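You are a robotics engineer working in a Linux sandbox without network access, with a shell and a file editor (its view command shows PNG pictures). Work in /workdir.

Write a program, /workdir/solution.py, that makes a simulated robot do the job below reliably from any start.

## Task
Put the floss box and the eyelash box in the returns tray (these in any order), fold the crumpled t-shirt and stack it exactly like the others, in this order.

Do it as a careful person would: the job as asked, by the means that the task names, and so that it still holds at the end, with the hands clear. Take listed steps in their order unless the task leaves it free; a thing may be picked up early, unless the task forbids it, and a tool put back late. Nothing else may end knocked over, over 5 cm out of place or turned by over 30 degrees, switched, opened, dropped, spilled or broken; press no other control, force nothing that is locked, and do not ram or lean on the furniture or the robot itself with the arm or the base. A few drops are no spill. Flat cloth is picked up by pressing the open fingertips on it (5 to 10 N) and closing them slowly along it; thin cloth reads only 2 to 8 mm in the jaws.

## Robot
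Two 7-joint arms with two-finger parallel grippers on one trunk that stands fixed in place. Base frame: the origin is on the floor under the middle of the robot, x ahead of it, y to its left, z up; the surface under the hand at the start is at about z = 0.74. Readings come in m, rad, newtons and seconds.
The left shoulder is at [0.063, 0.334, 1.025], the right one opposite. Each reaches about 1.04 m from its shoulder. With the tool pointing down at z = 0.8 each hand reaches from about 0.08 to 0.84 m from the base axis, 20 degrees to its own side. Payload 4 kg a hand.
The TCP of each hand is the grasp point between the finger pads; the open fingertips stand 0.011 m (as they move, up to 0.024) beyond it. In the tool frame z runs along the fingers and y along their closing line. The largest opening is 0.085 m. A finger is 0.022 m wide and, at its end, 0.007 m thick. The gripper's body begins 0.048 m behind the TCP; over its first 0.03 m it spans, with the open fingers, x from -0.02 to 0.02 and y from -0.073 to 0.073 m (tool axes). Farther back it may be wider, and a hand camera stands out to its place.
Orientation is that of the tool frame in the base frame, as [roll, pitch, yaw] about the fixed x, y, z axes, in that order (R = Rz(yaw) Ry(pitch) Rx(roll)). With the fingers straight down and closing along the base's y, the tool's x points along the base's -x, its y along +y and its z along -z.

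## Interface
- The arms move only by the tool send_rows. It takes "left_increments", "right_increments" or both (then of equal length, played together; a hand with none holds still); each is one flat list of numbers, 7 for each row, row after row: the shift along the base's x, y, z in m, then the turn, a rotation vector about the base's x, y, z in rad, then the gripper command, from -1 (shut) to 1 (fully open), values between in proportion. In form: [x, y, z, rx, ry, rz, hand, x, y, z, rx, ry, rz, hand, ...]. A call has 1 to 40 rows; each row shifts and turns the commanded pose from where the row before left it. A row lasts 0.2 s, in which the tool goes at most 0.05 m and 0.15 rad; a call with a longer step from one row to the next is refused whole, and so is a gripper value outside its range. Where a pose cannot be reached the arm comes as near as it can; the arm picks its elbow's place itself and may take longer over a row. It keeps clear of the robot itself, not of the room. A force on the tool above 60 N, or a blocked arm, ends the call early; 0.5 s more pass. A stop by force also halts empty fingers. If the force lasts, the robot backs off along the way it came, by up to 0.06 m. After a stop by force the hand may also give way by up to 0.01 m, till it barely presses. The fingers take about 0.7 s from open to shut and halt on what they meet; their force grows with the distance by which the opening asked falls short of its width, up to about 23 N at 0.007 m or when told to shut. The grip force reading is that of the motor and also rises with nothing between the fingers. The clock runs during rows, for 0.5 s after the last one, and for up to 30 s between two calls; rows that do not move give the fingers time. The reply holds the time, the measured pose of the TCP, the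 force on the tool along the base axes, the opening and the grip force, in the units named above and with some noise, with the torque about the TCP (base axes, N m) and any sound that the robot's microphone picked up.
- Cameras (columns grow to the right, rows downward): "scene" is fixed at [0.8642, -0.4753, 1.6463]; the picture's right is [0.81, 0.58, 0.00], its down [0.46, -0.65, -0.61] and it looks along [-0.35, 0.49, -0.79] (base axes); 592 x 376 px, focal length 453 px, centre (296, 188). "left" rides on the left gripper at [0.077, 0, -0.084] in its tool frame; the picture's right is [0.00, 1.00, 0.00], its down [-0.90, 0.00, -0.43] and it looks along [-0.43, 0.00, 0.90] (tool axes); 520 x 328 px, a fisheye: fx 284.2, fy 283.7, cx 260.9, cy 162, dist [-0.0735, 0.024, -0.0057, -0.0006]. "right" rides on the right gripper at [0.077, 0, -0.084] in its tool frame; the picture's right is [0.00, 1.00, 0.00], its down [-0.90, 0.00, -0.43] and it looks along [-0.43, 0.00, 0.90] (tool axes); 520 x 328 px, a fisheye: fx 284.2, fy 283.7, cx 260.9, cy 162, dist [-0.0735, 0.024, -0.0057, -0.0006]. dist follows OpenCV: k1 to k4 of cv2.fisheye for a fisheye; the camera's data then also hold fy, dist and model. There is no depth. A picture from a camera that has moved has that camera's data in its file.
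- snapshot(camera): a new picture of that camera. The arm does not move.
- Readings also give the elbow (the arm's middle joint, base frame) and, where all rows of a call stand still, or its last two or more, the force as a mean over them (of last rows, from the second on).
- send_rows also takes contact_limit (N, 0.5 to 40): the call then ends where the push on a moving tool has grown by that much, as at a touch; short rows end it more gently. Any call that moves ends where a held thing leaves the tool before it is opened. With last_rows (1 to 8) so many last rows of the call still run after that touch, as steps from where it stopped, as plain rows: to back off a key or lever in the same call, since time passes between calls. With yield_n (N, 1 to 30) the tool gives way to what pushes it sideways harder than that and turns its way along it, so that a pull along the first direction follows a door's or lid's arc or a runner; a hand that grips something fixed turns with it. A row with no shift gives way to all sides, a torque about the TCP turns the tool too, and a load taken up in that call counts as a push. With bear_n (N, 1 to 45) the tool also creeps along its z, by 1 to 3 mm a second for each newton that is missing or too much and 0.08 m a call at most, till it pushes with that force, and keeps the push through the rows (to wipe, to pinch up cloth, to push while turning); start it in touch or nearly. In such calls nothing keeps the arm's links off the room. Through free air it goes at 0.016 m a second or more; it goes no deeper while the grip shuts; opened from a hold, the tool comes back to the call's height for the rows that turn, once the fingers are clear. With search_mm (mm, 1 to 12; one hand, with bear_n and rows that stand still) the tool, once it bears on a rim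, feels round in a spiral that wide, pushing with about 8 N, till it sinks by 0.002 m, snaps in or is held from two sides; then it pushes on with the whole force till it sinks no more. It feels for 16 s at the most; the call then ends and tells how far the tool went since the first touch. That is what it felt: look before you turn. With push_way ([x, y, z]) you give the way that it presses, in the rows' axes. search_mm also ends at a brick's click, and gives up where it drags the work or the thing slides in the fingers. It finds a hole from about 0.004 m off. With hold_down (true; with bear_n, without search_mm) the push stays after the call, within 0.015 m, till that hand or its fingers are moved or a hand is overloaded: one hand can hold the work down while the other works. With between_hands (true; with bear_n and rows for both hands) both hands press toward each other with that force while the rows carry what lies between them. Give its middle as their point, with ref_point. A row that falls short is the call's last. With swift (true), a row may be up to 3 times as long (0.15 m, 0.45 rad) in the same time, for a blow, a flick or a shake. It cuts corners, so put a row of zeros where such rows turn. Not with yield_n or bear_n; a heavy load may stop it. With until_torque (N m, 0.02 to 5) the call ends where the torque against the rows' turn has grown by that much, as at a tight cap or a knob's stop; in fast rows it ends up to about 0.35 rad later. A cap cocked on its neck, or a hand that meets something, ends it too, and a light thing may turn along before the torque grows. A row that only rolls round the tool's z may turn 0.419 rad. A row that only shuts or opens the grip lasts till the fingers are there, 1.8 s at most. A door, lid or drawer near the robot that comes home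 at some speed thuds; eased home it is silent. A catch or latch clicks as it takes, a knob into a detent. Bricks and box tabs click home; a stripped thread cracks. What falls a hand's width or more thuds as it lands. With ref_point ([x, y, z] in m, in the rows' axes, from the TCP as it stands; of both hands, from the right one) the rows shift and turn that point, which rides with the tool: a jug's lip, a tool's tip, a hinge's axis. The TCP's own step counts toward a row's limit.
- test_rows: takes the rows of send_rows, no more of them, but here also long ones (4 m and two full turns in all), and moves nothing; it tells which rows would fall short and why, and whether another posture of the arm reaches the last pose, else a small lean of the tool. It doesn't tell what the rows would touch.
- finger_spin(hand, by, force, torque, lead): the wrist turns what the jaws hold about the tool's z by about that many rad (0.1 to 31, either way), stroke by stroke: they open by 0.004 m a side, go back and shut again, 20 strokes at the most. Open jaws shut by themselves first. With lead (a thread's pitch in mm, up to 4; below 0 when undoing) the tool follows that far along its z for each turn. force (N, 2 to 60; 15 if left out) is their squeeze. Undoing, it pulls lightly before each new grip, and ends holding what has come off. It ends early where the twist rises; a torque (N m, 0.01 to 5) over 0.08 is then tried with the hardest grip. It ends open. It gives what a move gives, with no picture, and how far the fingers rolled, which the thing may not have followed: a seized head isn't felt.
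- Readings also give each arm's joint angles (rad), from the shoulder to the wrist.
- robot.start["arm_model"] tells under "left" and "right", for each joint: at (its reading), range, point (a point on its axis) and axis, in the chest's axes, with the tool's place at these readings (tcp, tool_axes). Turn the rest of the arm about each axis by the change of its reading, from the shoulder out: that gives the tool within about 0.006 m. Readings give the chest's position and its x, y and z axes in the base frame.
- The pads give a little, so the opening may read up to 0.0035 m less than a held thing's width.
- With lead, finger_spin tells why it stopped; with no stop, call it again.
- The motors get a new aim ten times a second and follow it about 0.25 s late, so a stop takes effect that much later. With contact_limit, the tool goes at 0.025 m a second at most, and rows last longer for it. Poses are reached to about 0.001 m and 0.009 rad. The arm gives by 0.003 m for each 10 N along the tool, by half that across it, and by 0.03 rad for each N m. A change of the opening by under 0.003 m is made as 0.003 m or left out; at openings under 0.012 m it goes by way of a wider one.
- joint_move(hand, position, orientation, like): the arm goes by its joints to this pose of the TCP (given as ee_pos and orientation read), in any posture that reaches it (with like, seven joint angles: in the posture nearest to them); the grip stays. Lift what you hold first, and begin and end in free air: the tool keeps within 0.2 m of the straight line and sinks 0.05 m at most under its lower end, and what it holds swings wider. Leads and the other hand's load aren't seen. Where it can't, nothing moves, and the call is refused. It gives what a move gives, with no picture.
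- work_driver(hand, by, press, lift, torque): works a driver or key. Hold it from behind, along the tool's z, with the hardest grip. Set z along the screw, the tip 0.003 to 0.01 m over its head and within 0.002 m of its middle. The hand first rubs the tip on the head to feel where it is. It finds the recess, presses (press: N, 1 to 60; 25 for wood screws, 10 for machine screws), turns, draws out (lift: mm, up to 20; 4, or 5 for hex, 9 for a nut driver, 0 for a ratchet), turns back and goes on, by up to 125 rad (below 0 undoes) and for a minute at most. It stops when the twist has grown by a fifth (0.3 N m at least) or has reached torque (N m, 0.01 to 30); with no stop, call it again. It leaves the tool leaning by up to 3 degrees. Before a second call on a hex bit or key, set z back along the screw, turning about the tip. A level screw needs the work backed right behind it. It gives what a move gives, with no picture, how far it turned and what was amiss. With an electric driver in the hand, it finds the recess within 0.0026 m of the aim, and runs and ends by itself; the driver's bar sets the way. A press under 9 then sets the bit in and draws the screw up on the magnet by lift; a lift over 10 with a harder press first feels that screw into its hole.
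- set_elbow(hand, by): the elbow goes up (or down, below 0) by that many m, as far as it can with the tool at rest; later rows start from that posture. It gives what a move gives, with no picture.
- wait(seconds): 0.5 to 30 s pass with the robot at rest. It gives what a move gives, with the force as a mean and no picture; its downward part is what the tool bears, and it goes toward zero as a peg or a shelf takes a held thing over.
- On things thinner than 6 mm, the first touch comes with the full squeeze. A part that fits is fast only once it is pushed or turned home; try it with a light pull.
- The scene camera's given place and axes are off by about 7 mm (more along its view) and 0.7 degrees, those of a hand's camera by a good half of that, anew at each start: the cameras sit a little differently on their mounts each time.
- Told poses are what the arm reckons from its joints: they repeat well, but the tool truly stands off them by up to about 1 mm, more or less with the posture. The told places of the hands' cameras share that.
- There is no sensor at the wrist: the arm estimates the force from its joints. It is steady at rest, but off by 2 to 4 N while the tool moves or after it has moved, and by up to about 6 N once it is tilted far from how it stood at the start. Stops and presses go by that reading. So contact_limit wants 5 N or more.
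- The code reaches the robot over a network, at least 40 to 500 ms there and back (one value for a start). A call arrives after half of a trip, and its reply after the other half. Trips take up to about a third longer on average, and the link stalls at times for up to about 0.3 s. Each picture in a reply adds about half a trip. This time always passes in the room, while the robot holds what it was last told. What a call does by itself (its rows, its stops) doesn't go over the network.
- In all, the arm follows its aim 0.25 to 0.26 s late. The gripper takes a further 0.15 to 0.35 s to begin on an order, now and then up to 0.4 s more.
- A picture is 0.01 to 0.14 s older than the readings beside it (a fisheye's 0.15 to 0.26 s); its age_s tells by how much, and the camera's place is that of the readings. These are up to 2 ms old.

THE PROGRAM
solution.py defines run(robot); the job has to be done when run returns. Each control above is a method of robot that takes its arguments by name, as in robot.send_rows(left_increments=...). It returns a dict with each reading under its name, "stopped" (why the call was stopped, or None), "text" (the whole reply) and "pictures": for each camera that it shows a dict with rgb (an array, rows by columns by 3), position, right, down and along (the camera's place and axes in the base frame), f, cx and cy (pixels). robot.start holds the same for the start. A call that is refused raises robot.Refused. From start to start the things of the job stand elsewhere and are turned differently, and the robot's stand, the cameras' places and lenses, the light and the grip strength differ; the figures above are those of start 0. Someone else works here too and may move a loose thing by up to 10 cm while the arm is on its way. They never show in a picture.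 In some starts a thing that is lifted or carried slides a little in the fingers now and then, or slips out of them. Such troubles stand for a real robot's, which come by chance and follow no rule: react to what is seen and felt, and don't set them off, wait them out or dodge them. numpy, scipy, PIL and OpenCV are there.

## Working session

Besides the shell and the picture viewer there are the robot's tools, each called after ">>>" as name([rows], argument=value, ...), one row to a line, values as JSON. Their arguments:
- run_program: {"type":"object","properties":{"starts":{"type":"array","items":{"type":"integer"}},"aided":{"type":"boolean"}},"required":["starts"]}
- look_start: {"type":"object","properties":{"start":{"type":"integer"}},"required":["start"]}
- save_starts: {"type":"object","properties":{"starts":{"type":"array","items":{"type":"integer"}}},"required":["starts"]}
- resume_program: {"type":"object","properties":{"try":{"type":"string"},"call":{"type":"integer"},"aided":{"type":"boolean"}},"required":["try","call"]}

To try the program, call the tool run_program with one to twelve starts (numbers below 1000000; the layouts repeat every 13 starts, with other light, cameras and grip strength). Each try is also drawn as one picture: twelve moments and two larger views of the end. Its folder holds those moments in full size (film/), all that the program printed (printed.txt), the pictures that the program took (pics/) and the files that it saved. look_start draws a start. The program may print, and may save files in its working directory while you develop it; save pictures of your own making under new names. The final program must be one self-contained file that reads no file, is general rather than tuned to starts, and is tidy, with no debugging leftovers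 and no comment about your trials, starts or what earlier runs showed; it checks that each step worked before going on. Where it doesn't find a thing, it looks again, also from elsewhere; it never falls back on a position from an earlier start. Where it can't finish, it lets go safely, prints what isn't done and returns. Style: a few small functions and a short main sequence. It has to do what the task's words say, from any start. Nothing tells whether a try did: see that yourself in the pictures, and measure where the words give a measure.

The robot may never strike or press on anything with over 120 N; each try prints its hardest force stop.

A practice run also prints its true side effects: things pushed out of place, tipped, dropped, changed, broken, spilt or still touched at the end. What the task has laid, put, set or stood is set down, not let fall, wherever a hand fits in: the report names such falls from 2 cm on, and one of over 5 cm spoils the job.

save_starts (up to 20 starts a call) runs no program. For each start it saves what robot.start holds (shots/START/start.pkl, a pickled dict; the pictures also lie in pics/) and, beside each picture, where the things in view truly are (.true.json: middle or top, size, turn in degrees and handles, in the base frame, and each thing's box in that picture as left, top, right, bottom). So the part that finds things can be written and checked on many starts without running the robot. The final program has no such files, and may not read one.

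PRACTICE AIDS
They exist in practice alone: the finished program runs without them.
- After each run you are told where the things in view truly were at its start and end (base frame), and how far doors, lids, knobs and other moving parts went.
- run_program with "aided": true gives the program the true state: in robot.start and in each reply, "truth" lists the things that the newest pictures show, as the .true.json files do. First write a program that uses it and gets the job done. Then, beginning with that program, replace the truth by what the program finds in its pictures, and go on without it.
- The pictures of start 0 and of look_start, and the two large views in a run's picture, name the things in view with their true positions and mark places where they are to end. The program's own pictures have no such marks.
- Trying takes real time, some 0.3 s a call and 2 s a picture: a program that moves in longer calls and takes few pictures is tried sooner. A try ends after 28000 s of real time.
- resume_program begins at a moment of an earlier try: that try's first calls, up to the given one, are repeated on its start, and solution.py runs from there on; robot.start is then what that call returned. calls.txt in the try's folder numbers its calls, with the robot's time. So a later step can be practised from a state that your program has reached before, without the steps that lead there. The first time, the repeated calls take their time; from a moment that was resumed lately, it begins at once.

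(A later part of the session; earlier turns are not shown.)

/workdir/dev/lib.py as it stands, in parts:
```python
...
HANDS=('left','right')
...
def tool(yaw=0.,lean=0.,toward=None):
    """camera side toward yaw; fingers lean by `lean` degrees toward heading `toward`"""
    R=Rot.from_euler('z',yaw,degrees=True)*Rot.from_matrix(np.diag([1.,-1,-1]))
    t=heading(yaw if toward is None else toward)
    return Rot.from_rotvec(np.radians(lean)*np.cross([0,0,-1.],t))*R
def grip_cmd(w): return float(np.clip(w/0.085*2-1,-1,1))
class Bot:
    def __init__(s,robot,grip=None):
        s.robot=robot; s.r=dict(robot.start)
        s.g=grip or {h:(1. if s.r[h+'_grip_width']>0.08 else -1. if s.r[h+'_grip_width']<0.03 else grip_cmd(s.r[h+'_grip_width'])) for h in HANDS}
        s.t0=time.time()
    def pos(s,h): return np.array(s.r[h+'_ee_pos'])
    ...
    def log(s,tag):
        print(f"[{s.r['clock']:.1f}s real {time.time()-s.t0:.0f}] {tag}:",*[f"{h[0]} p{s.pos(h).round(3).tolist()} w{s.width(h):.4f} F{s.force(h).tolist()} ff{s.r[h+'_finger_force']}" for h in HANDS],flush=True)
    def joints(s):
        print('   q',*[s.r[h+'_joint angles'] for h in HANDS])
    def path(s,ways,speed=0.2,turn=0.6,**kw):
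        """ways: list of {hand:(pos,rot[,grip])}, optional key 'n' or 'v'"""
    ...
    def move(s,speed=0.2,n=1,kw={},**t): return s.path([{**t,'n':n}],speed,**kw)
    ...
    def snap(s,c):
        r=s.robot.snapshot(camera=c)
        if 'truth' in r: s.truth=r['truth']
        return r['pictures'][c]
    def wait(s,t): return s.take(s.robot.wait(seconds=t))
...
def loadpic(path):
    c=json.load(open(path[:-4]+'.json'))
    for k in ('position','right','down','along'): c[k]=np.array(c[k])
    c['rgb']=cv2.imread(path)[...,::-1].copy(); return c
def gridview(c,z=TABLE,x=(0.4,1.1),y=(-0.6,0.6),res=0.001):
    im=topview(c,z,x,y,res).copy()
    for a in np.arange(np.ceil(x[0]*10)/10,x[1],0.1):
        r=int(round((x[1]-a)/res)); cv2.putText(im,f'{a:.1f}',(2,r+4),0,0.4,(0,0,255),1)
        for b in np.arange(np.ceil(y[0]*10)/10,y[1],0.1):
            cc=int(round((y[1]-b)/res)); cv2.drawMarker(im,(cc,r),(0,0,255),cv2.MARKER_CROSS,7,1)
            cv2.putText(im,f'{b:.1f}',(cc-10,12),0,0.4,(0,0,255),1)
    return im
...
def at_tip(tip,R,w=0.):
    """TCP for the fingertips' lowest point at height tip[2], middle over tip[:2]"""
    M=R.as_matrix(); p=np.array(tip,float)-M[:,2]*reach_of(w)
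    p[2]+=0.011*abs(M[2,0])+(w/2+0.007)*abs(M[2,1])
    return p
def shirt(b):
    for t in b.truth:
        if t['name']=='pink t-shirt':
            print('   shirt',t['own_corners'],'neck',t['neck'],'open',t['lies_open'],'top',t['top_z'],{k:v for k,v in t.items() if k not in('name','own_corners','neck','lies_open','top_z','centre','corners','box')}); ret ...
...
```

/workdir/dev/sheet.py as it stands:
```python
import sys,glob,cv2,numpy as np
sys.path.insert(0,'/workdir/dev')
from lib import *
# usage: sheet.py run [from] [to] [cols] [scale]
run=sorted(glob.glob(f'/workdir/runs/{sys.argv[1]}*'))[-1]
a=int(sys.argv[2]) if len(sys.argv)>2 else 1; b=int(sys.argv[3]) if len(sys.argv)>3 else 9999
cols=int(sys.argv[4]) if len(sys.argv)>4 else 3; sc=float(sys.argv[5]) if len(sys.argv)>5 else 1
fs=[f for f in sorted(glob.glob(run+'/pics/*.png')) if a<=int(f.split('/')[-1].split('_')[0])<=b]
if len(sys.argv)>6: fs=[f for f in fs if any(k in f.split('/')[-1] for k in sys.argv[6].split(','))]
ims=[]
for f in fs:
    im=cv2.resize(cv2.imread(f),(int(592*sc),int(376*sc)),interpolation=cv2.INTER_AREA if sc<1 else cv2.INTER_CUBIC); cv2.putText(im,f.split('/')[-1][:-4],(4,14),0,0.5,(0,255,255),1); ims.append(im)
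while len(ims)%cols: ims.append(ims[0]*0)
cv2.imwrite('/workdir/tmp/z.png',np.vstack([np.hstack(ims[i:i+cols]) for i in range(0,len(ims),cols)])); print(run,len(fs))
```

View /workdir/tmp/z.png

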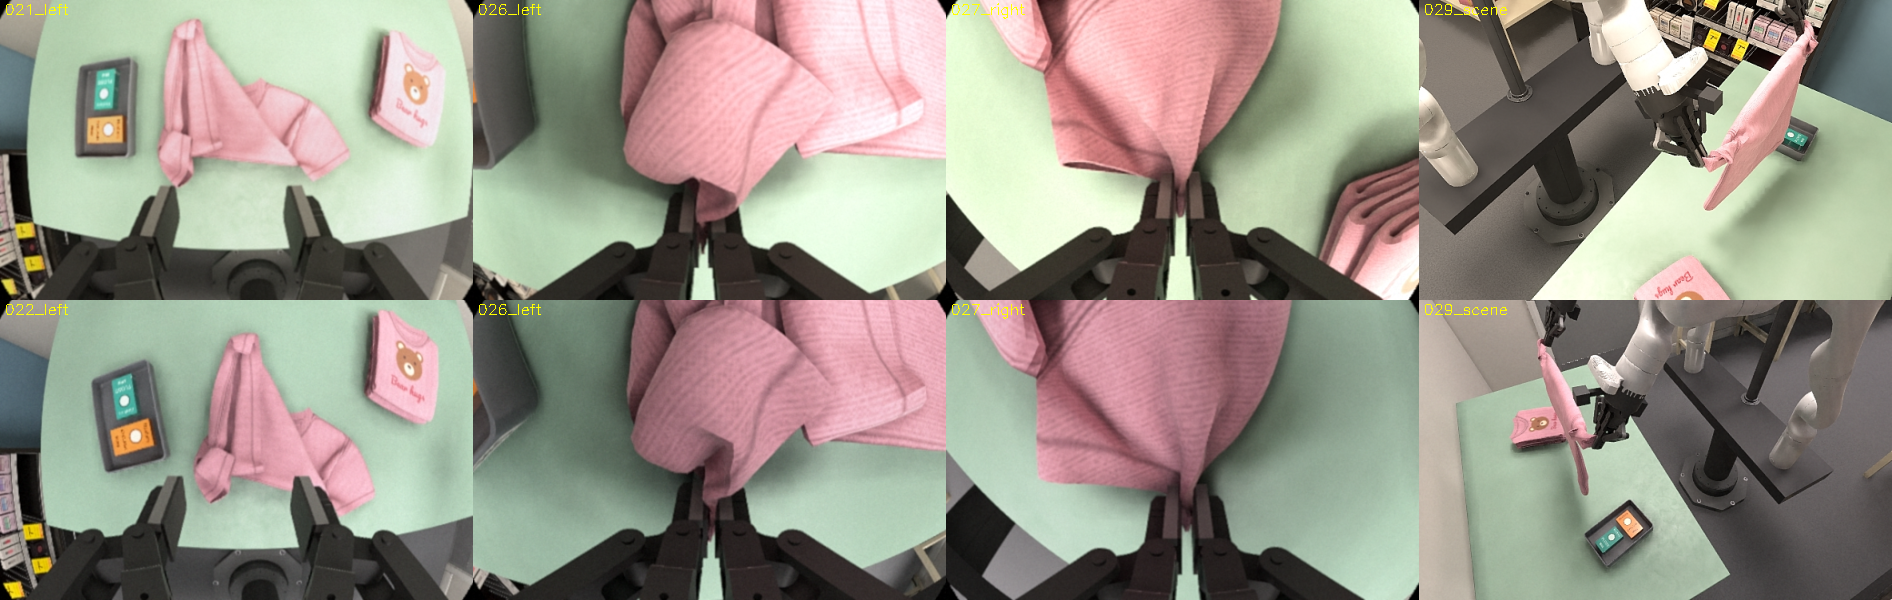

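```bash
cd /workdir; cat >> dev/lib.py <<'EOF'
def pinch(b,grabs,w=0.04,z=0.7400,hover=0.05,steps=1):
    tips={h:np.array([g[0][0],g[0][1],g[0][2] if len(g[0])>2 else z]) for h,g in grabs.items()}
    b.path([{h:(at_tip(tips[h]+[0,0,hover],g[1],w),g[1],grip_cmd(w)) for h,g in grabs.items()}],0.24,0.72)
    b.path([{**{h:(at_tip(tips[h],g[1],w),g[1]) for h,g in grabs.items()},'v':0.13},{h:(None,None) for h in grabs}]+[{h:(None,None,grip_cmd(x)) for h,g in grabs.items()} for x in np.linspace(w,0,steps+1)[1:]])
    b.log('pinched')
def tips(b,ways,speed=0.2,**kw):
    """ways give fingertip places"""
    out=[]
    for w in ways:
        out.append({k:((at_tip(v[0],v[1]),)+tuple(v[1:]) if k in HANDS else v) for k,v in w.items()})
    return b.path(out,speed,0.72,**kw)
def release(b,hs=HANDS,w=0.035,up=0.06,back=(0,0,0)):
    b.path([{h:(None,None,grip_cmd(w)) for h in hs},{h:(b.pos(h)+[0,0,up]+back,None) for h in hs}],0.24)
def survey(b,yc):
    b.move(left=([0.64,yc+0.13,1.1],tool(0,25),1.),right=([0.64,yc-0.13,1.1],tool(0,25),1.),speed=0.24,kw={'turn':0.72}); b.snap('left'); b.snap('right'); b.snap('scene'); b.log('survey')
    return shirt(b)
EOF
cat > /workdir/solution.py <<'EOF'
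import sys; sys.path.insert(0,'/workdir/dev')
from lib import *
def run(robot):
    b=Bot(robot); b.r.update(b.wait(0.5)) if 'left_ee_pos' not in robot.start else None
    yc=(b.pos('left')[1]+b.pos('right')[1])/2
    two=lambda x,z,hw,lean:{'left':([x,yc+hw,z],tool(0,lean)),'right':([x,yc-hw,z],tool(0,lean))}
    tips(b,[two(0.80,1.04,0.22,35),two(0.78,1.0,0.22,35),two(0.53,0.765,0.22,10),two(0.52,0.748,0.22,10)]); b.log('laid')
    release(b)
    oc=np.array(survey(b,yc)['own_corners'])
    A,B=sorted(oc[:2],key=lambda p:-p[1])
    pinch(b,{'left':(A[:2]+[-0.012,-0.012],tool(0,25)),'right':(B[:2]+[-0.012,0.012],tool(0,25))},w=0.04)
    b.snap('left'); b.snap('right')
    hw=0.147
    tips(b,[two(0.66,1.0,hw,25),two(0.52,1.17,hw,25),two(0.44,1.17,hw,25),two(0.44,0.98,hw,25)],0.24); b.log('hang'); b.snap('scene'); shirt(b)
    tips(b,[two(0.66,0.80,hw,25),two(0.90,0.77,hw,35),two(0.91,0.745,hw,35)],0.2); b.log('drawn'); b.joints(); b.snap('scene'); shirt(b)
    release(b)
    survey(b,yc)
EOF
sed -i 's/s.robot=robot; s.r=dict(robot.start)/s.robot=robot; s.r=dict(robot.start)\n        if "left_ee_pos" not in s.r: s.r=dict(robot.wait(seconds=0.5))/' dev/lib.py; sed -i "s/; b.r.update(b.wait(0.5)) if .*//" solution.py
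```

```text
(no output)
```

>>> resume_program(try="006_start0", call=19, aided=true)

```text
start 0: the program ran to its end; ended at 103 s after 19 calls; force stops 0; side effects: none; picture: runs/007_start0/film.png
truly, at the start (base frame, m): floss box middle [0.592, 0.32, 0.752], turned 15.0 degrees; returns top [0.767, 0.358, 0.744], turned -89.0 degrees; eyelash box middle [0.583, -0.277, 0.75], turned -165.0 degrees; pink t-shirt middle [0.746, 0.118, 0.752], its own corners (two of the hem, then the upper outer ends) [[0.893, 0.18, 0.762], [0.693, 0.121, 0.771], [0.688, -0.119, 0.741], [0.626, 0.206, 0.753]], the middle of its top edge [0.801, 0.107, 0.742], 42% lying open; returns tray middle [0.767, 0.358, 0.76], turned -89.0 degrees; folded pink t-shirt middle [0.824, -0.273, 0.792], turned -111.0 degrees; folded pink t-shirt middle [0.821, -0.273, 0.771], turned -110.0 degrees; folded pink t-shirt middle [0.825, -0.278, 0.75], turned -112.0 degrees
truly, at the end (base frame, m): floss box middle [0.806, 0.358, 0.756], turned 91.0 degrees; returns top [0.767, 0.358, 0.744], turned -89.0 degrees; eyelash box middle [0.726, 0.355, 0.754], turned -179.0 degrees; pink t-shirt middle [0.697, 0.063, 0.744], its own corners (two of the hem, then the upper outer ends) [[0.924, 0.217, 0.742], [0.921, -0.086, 0.742], [0.566, -0.111, 0.756], [0.558, 0.238, 0.741]], the middle of its top edge [0.503, 0.063, 0.742], 92% lying open; returns tray middle [0.767, 0.358, 0.76], turned -89.0 degrees; folded pink t-shirt middle [0.824, -0.273, 0.792], turned -111.0 degrees; folded pink t-shirt middle [0.821, -0.273, 0.771], turned -110.0 degrees
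[77.7s real 26] laid: l p[0.516, 0.29, 0.773] w0.0040 F[0.4, -0.1, 1.0] ff3.9 r p[0.516, -0.15, 0.773] w0.0048 F[0.9, 2.1, 1.8] ff4.3
[81.9s real 46] survey: l p[0.64, 0.199, 1.1] w0.0853 F[0.0, 0.6, -0.9] ff0.0 r p[0.64, -0.06, 1.1] w0.0853 F[1.4, 1.4, 0.6] ff0.0
   shirt [[0.828, 0.239, 0.743], [0.833, -0.087, 0.742], [0.529, -0.164, 0.741], [0.515, 0.302, 0.742]] neck [0.629, 0.074, 0.742] open 0.72 top 0.781 {}
[87.7s real 61] pinched: l p[0.807, 0.224, 0.768] w0.0024 F[0.8, -2.4, 4.8] ff22.3 r p[0.811, -0.073, 0.768] w0.0027 F[1.5, 3.6, 3.3] ff22.3
[92.5s real 99] hang: l p[0.428, 0.22, 1.005] w0.0024 F[0.1, -0.6, 0.5] ff23.1 r p[0.428, -0.079, 1.005] w0.0027 F[-0.1, 2.6, -2.0] ff23.2
   shirt [[0.448, 0.221, 0.977], [0.445, -0.082, 0.976], [0.382, -0.109, 0.661], [0.429, 0.26, 0.674]] neck [0.413, 0.071, 0.6] open 0.16 top 0.997 {}
[96.6s real 126] drawn: l p[0.897, 0.217, 0.769] w0.0020 F[-1.6, 0.7, 1.0] ff22.4 r p[0.898, -0.077, 0.77] w0.0027 F[0.7, 3.9, -0.5] ff22.6
   q [0.07, 1.23, -0.278, 0.852, 0.632, 0.529, -0.546] [0.316, 1.349, -0.22, 0.545, 0.602, 0.735, -0.651]
   shirt [[0.922, 0.218, 0.745], [0.918, -0.082, 0.746], [0.567, -0.111, 0.756], [0.557, 0.238, 0.741]] neck [0.503, 0.063, 0.742] open 0.91 top 0.77 {}
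[101.8s real 146] survey: l p[0.641, 0.2, 1.099] w0.0853 F[-0.5, 0.5, 2.4] ff0.0 r p[0.639, -0.059, 1.099] w0.0853 F[1.2, 1.3, 0.1] ff0.0
   shirt [[0.924, 0.217, 0.742], [0.921, -0.086, 0.742], [0.566, -0.111, 0.756], [0.558, 0.238, 0.741]] neck [0.503, 0.063, 0.742] open 0.92 top 0.77 {}
```

```bash
cd /workdir;  python3 dev/sheet.py 007 1 99 4 0.8
```

```text
/workdir/runs/007_start0 10
```

```bash
cd /workdir;  python3 dev/sheet.py 007 1 99 4 0.85; ls runs/007_start0/pics | grep png; cat runs/007_start0/calls.txt | tail -22
```

```text
/workdir/runs/007_start0 10
034_left.png
035_right.png
036_scene.png
040_left.png
041_right.png
043_scene.png
045_scene.png
048_left.png
050_right.png
051_scene.png
17 70.2 s snapshot
18 70.5 s snapshot
19 73.8 s send_rows
20 77.7 s send_rows
21 79.8 s send_rows
22 81.9 s send_rows
23 82.1 s snapshot
24 82.4 s snapshot
25 82.6 s snapshot
26 85.0 s send_rows
27 87.7 s send_rows
28 87.8 s snapshot
29 88.1 s snapshot
30 92.5 s send_rows
31 92.7 s snapshot
32 96.6 s send_rows
33 96.8 s snapshot
34 98.8 s send_rows
35 101.8 s send_rows
36 102.0 s snapshot
37 102.3 s snapshot
38 102.6 s snapshot
```

View /workdir/tmp/z.png

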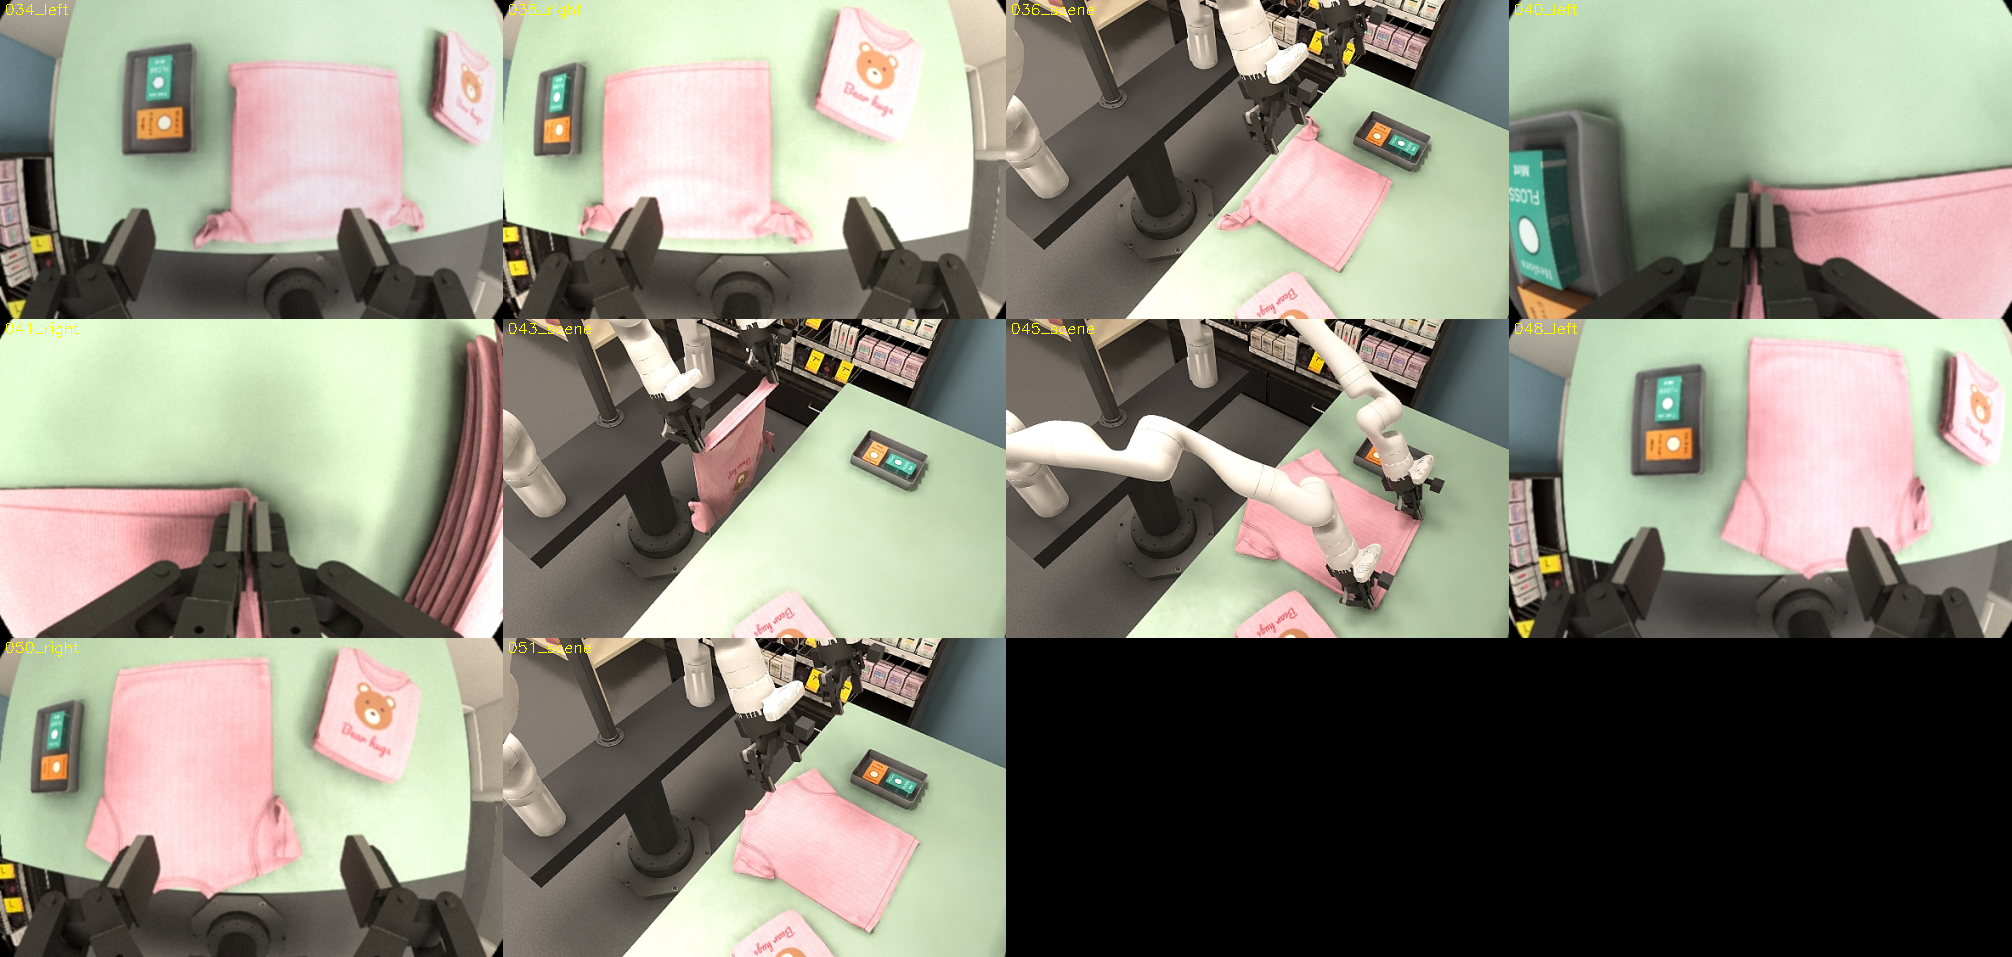

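```bash
cd /workdir; cat > dev/top.py <<'EOF'
import sys,glob
sys.path.insert(0,'/workdir/dev')
from lib import *
# usage: top.py res cols x0 x1 y0 y1 z files...
res=float(sys.argv[1]); cols=int(sys.argv[2]); x0,x1,y0,y1,z=map(float,sys.argv[3:8]); ims=[]
for f in sys.argv[8:]:
    im=gridview(loadpic(f),z,(x0,x1),(y0,y1),res); cv2.putText(im,f[5:18]+f[-14:-4],(30,30),0,0.5,(0,0,0),1); ims.append(im)
while len(ims)%cols: ims.append(ims[0]*0)
cv2.imwrite('/workdir/tmp/z.png',np.vstack([np.hstack(ims[i:i+cols]) for i in range(0,len(ims),cols)])[...,::-1])
EOF
python3 dev/top.py 0.0008 3 0.45 0.97 -0.2 0.33 0.742 runs/007_start0/pics/{035_right,048_left,050_right}.png
```

```text
(no output)
```

View /workdir/tmp/z.png

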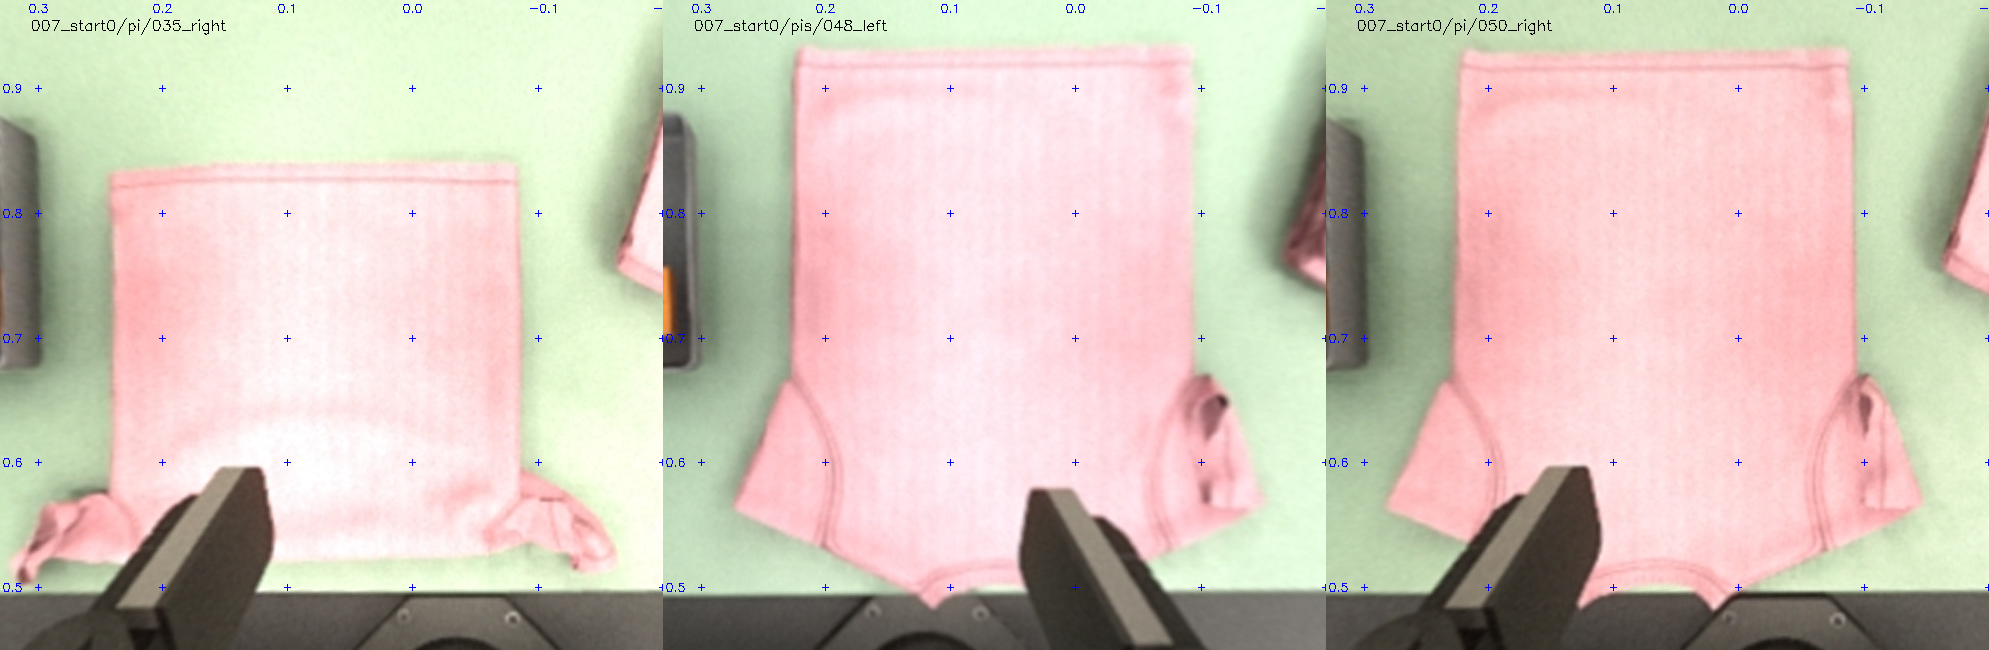

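```bash
cd /workdir; python3 -c "
from PIL import Image
a=Image.open('runs/007_start0/pics/043_scene.png').crop((190,50,360,270)).resize((680,880),Image.LANCZOS)
b=Image.open('runs/007_start0/pics/036_scene.png').crop((230,120,470,340)).resize((960,880),Image.LANCZOS)
W=Image.new('RGB',(1640,880)); W.paste(a,(0,0)); W.paste(b,(680,0)); W.save('tmp/z.png')
"
```

```text
(no output)
```

View /workdir/tmp/z.png

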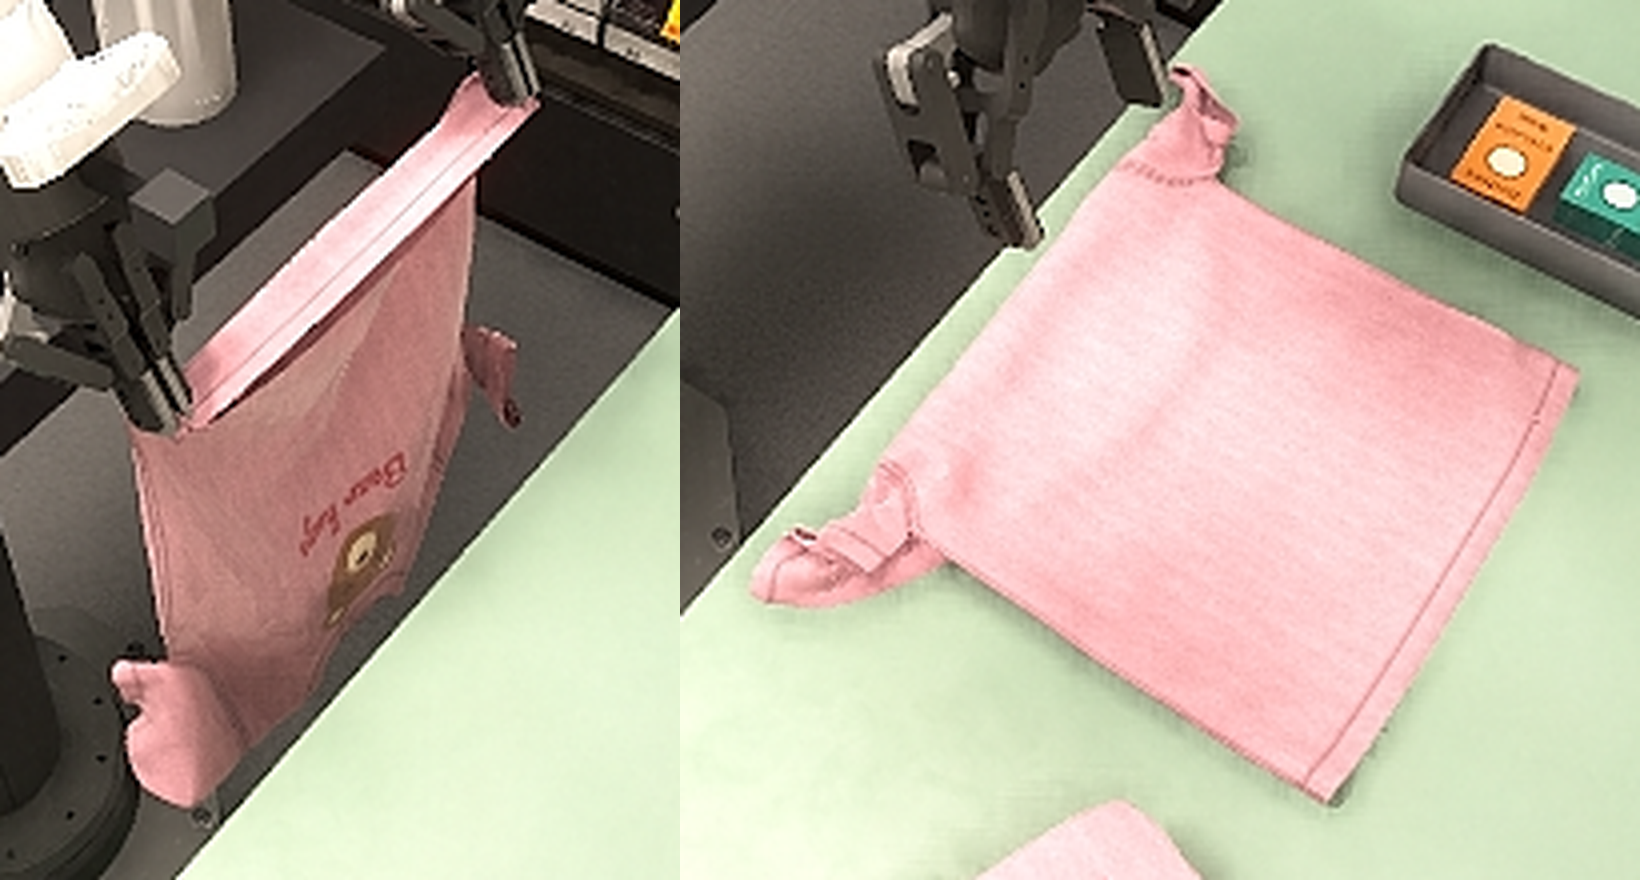

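```bash
cd /workdir; cat >> dev/lib.py <<'EOF'
def arc(a,b_,h,k): 
    t=np.pi*k; p=np.array(a)+(np.array(b_)-np.array(a))*(1-np.cos(t))/2; p[2]+=h*np.sin(t); return p
def slerp(A,B,k): return Rot.from_rotvec(k*(B*A.inv()).as_rotvec())*A
def swing(b,mv,n=6,speed=0.2):
    """mv: {hand:(from,to,height,R0,R1)}"""
    tips(b,[{h:(arc(m[0],m[1],m[2],k/n),slerp(m[3],m[4],k/n)) for h,m in mv.items()} for k in range(1,n+1)],speed)
def look(b,yc,z=1.05,x=0.66,hs=HANDS):
    b.move(left=([x,yc+0.13,z],tool(0,25),1.),right=([x,yc-0.13,z],tool(0,25),1.),speed=0.24,kw={'turn':0.72})
    for h in hs: b.snap(h)
    b.snap('scene'); b.log('look'); return shirt(b)
EOF
cat > /workdir/solution.py <<'EOF'
import sys; sys.path.insert(0,'/workdir/dev')
from lib import *
def run(robot):
    b=Bot(robot)
    yc=0.065; xh=0.925; f=0.091
    for s,far,near in ((1,'left','right'),(-1,'right','left')):
        Rf=tool(0,36); Rn=tool(s*40,35)
        a=np.array([xh-0.016,yc+s*0.146,0.74]); c=np.array([0.574,yc+s*0.196,0.74])
        pinch(b,{far:(a,Rf),near:(c,Rn)},w=0.04); b.joints()
        a2=np.array([a[0],yc+s*(2*f-0.146),0.748]); c2=np.array([c[0],yc+s*(2*f-0.196),0.752])
        swing(b,{far:(a,a2,0.04,Rf,Rf),near:(c,c2,0.08,Rn,tool(0,20))},speed=0.15); b.log('over'); b.snap('scene')
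        release(b,w=0.03)
        look(b,yc,hs=['right'])
    mv={}
    for s,h in ((1,'left'),(-1,'right')):
        a=np.array([xh-0.016,yc+s*0.08,0.74]); R0=tool(-s*45,45)
        R1=tool(-s*30,65)*Rot.from_euler('z',0,degrees=True)
        mv[h]=(a,np.array([0.535,a[1],0.765]),0.13,R0,R1)
    pinch(b,{h:(m[0],m[3]) for h,m in mv.items()},w=0.05); b.joints(); b.snap('left'); b.snap('right')
    swing(b,mv,8,0.2); b.log('half'); b.snap('scene'); b.snap('left'); b.snap('right')
    release(b,w=0.03,up=0.04,back=(-0.04,0,0))
    look(b,yc)
EOF
```

```text
(no output)
```

>>> resume_program(try="007_start0", call=35, aided=true)

```text
start 0: the program ran to its end; ended at 151 s after 29 calls; force stops 0; side effects: none; picture: runs/008_start0/film.png
truly, at the start (base frame, m): floss box middle [0.592, 0.32, 0.752], turned 15.0 degrees; returns top [0.767, 0.358, 0.744], turned -89.0 degrees; eyelash box middle [0.583, -0.277, 0.75], turned -165.0 degrees; pink t-shirt middle [0.746, 0.118, 0.752], its own corners (two of the hem, then the upper outer ends) [[0.893, 0.18, 0.762], [0.693, 0.121, 0.771], [0.688, -0.119, 0.741], [0.626, 0.206, 0.753]], the middle of its top edge [0.801, 0.107, 0.742], 42% lying open; returns tray middle [0.767, 0.358, 0.76], turned -89.0 degrees; folded pink t-shirt middle [0.824, -0.273, 0.792], turned -111.0 degrees; folded pink t-shirt middle [0.821, -0.273, 0.771], turned -110.0 degrees; folded pink t-shirt middle [0.825, -0.278, 0.75], turned -112.0 degrees
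truly, at the end (base frame, m): floss box middle [0.806, 0.358, 0.756], turned 91.0 degrees; returns top [0.767, 0.358, 0.744], turned -89.0 degrees; eyelash box middle [0.726, 0.355, 0.754], turned -179.0 degrees; pink t-shirt middle [0.618, 0.033, 0.758], its own corners (two of the hem, then the upper outer ends) [[0.645, -0.05, 0.772], [0.56, -0.011, 0.79], [0.576, 0.085, 0.776], [0.58, 0.075, 0.761]], the middle of its top edge [0.514, 0.078, 0.742], 24% lying open; returns tray middle [0.767, 0.358, 0.76], turned -89.0 degrees; folded pink t-shirt middle [0.824, -0.273, 0.792], turned -111.0 degrees; folded pink t-shirt middle [0.821, -0.273, 0.771], turned -110.0 degrees; folded pink t-shirt middle [0.825, -0.278, 0.75], turned -112.0 degrees
[107.6s real 18] pinched: l p[0.895, 0.211, 0.767] w0.0024 F[-1.5, 1.6, 1.7] ff23.3 r p[0.565, 0.253, 0.769] w0.0027 F[1.0, 1.6, 3.2] ff22.7
   q [0.094, 1.215, -0.223, 0.902, 0.635, 0.459, -0.599] [0.813, 1.059, -0.176, 1.267, 0.908, 0.307, -0.96]
[110.8s real 51] over: l p[0.895, 0.101, 0.773] w0.0024 F[-1.8, 1.0, 1.4] ff23.0 r p[0.565, 0.05, 0.775] w0.0027 F[0.7, 1.5, 1.1] ff22.6
[115.8s real 87] look: l p[0.66, 0.195, 1.051] w0.0853 F[-2.0, 0.7, 1.2] ff0.1 r p[0.66, -0.065, 1.05] w0.0848 F[0.7, 2.9, -0.5] ff0.1
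   shirt [[0.916, 0.103, 0.755], [0.925, -0.07, 0.742], [0.57, -0.106, 0.756], [0.562, 0.082, 0.762]] neck [0.5, 0.067, 0.742] open 0.69 top 0.77 {}
[121.5s real 117] pinched: l p[0.566, -0.123, 0.769] w0.0027 F[0.5, -1.6, 5.0] ff22.3 r p[0.896, -0.08, 0.768] w0.0020 F[0.7, 3.0, 2.3] ff23.1
   q [0.82, 0.902, 0.124, 1.67, 0.817, -0.065, -0.909] [0.318, 1.325, -0.178, 0.621, 0.602, 0.66, -0.693]
   ! None ['right hand out of reach, approached as far as the arm can: row 10 (row 10: joint 4 at its end (1 is at the shoulder); short by 0.013 m and 0.0 rad)']
[124.3s real 158] over: l p[0.563, 0.067, 0.814] w0.0027 F[-1.1, 0.7, -1.6] ff22.9 r p[0.893, 0.01, 0.798] w0.0020 F[-0.6, 2.8, -0.8] ff22.8
[131.0s real 198] look: l p[0.66, 0.195, 1.05] w0.0853 F[-1.7, 1.5, 0.6] ff0.1 r p[0.663, -0.064, 1.048] w0.0853 F[-0.5, 1.5, 0.4] ff0.2
   shirt [[0.918, 0.083, 0.755], [0.922, 0.04, 0.76], [0.56, 0.084, 0.776], [0.564, 0.071, 0.761]] neck [0.501, 0.057, 0.742] open 0.46 top 0.789 {}
[137.1s real 219] pinched: l p[0.899, 0.154, 0.766] w0.0000 F[-1.4, -0.1, 4.0] ff18.6 r p[0.898, -0.024, 0.767] w0.0020 F[-1.0, 3.9, 4.6] ff22.9
   q [-0.23, 1.492, -1.052, 0.728, 0.639, 0.595, 0.675] [0.03, 1.473, -0.86, 0.599, 0.511, 0.552, 0.552]
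[141.7s real 265] half: l p[0.515, 0.158, 0.781] w0.0000 F[-0.5, 0.7, 0.5] ff18.4 r p[0.516, -0.029, 0.781] w0.0020 F[-0.2, 2.8, 1.4] ff22.7
   ! None ['left hand out of reach, approached as far as the arm can: row 2 (row 2: joint 4 at its end (1 is at the shoulder); short by 0.024 m and 0.0 rad)']
[150.1s real 309] look: l p[0.66, 0.196, 1.05] w0.0853 F[1.0, 1.5, -1.1] ff0.1 r p[0.66, -0.065, 1.05] w0.0853 F[0.2, 2.1, -2.5] ff0.1
   shirt [[0.645, -0.05, 0.772], [0.56, -0.011, 0.79], [0.576, 0.085, 0.776], [0.58, 0.075, 0.761]] neck [0.514, 0.078, 0.742] open 0.24 top 0.794 {}
```

```bash
cd /workdir;  python3 dev/sheet.py 008 1 999 4 0.85
```

```text
/workdir/runs/008_start0 14
```

View /workdir/tmp/z.png

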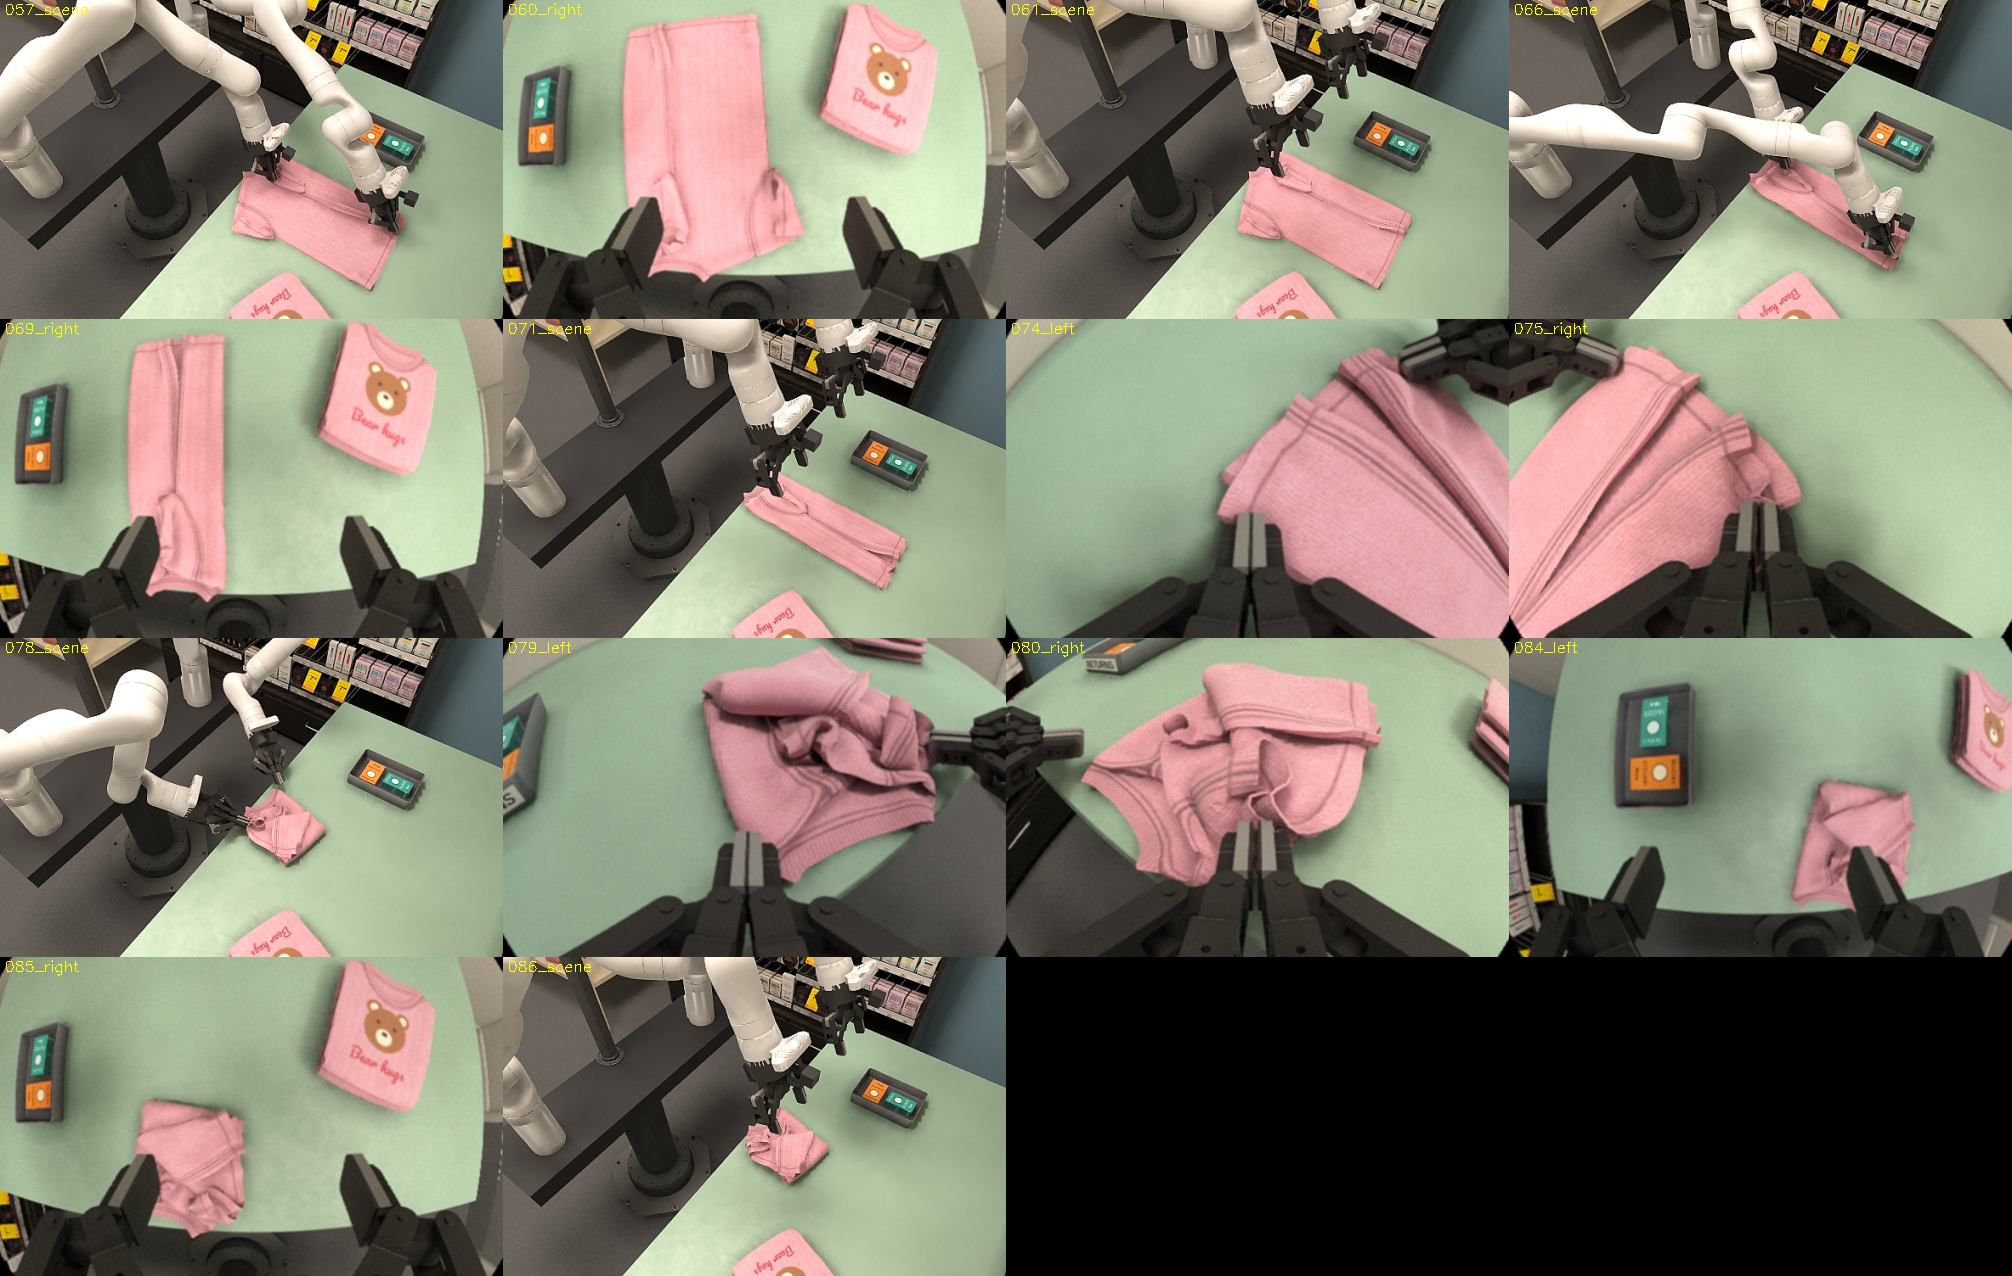

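```bash
cd /workdir; python3 dev/top.py 0.0008 3 0.45 0.97 -0.2 0.33 0.748 runs/007_start0/pics/050_right.png runs/008_start0/pics/{060_right,069_right}.png; tail -30 runs/008_start0/calls.txt | tr '\n' ';'
```

```text
35 101.8 s send_rows;36 105.1 s send_rows;37 107.6 s send_rows;38 110.8 s send_rows;39 111.0 s snapshot;40 113.5 s send_rows;41 115.8 s send_rows;42 116.0 s snapshot;43 116.2 s snapshot;44 119.1 s send_rows;45 121.5 s send_rows;46 124.3 s send_rows;47 124.5 s snapshot;48 127.8 s send_rows;49 131.0 s send_rows;50 131.2 s snapshot;51 131.4 s snapshot;52 134.6 s send_rows;53 137.1 s send_rows;54 137.2 s snapshot;55 137.5 s snapshot;56 141.7 s send_rows;57 141.8 s snapshot;58 142.1 s snapshot;59 142.4 s snapshot;60 144.6 s send_rows;61 150.1 s send_rows;62 150.3 s snapshot;63 150.6 s snapshot;64 150.9 s snapshot;
```

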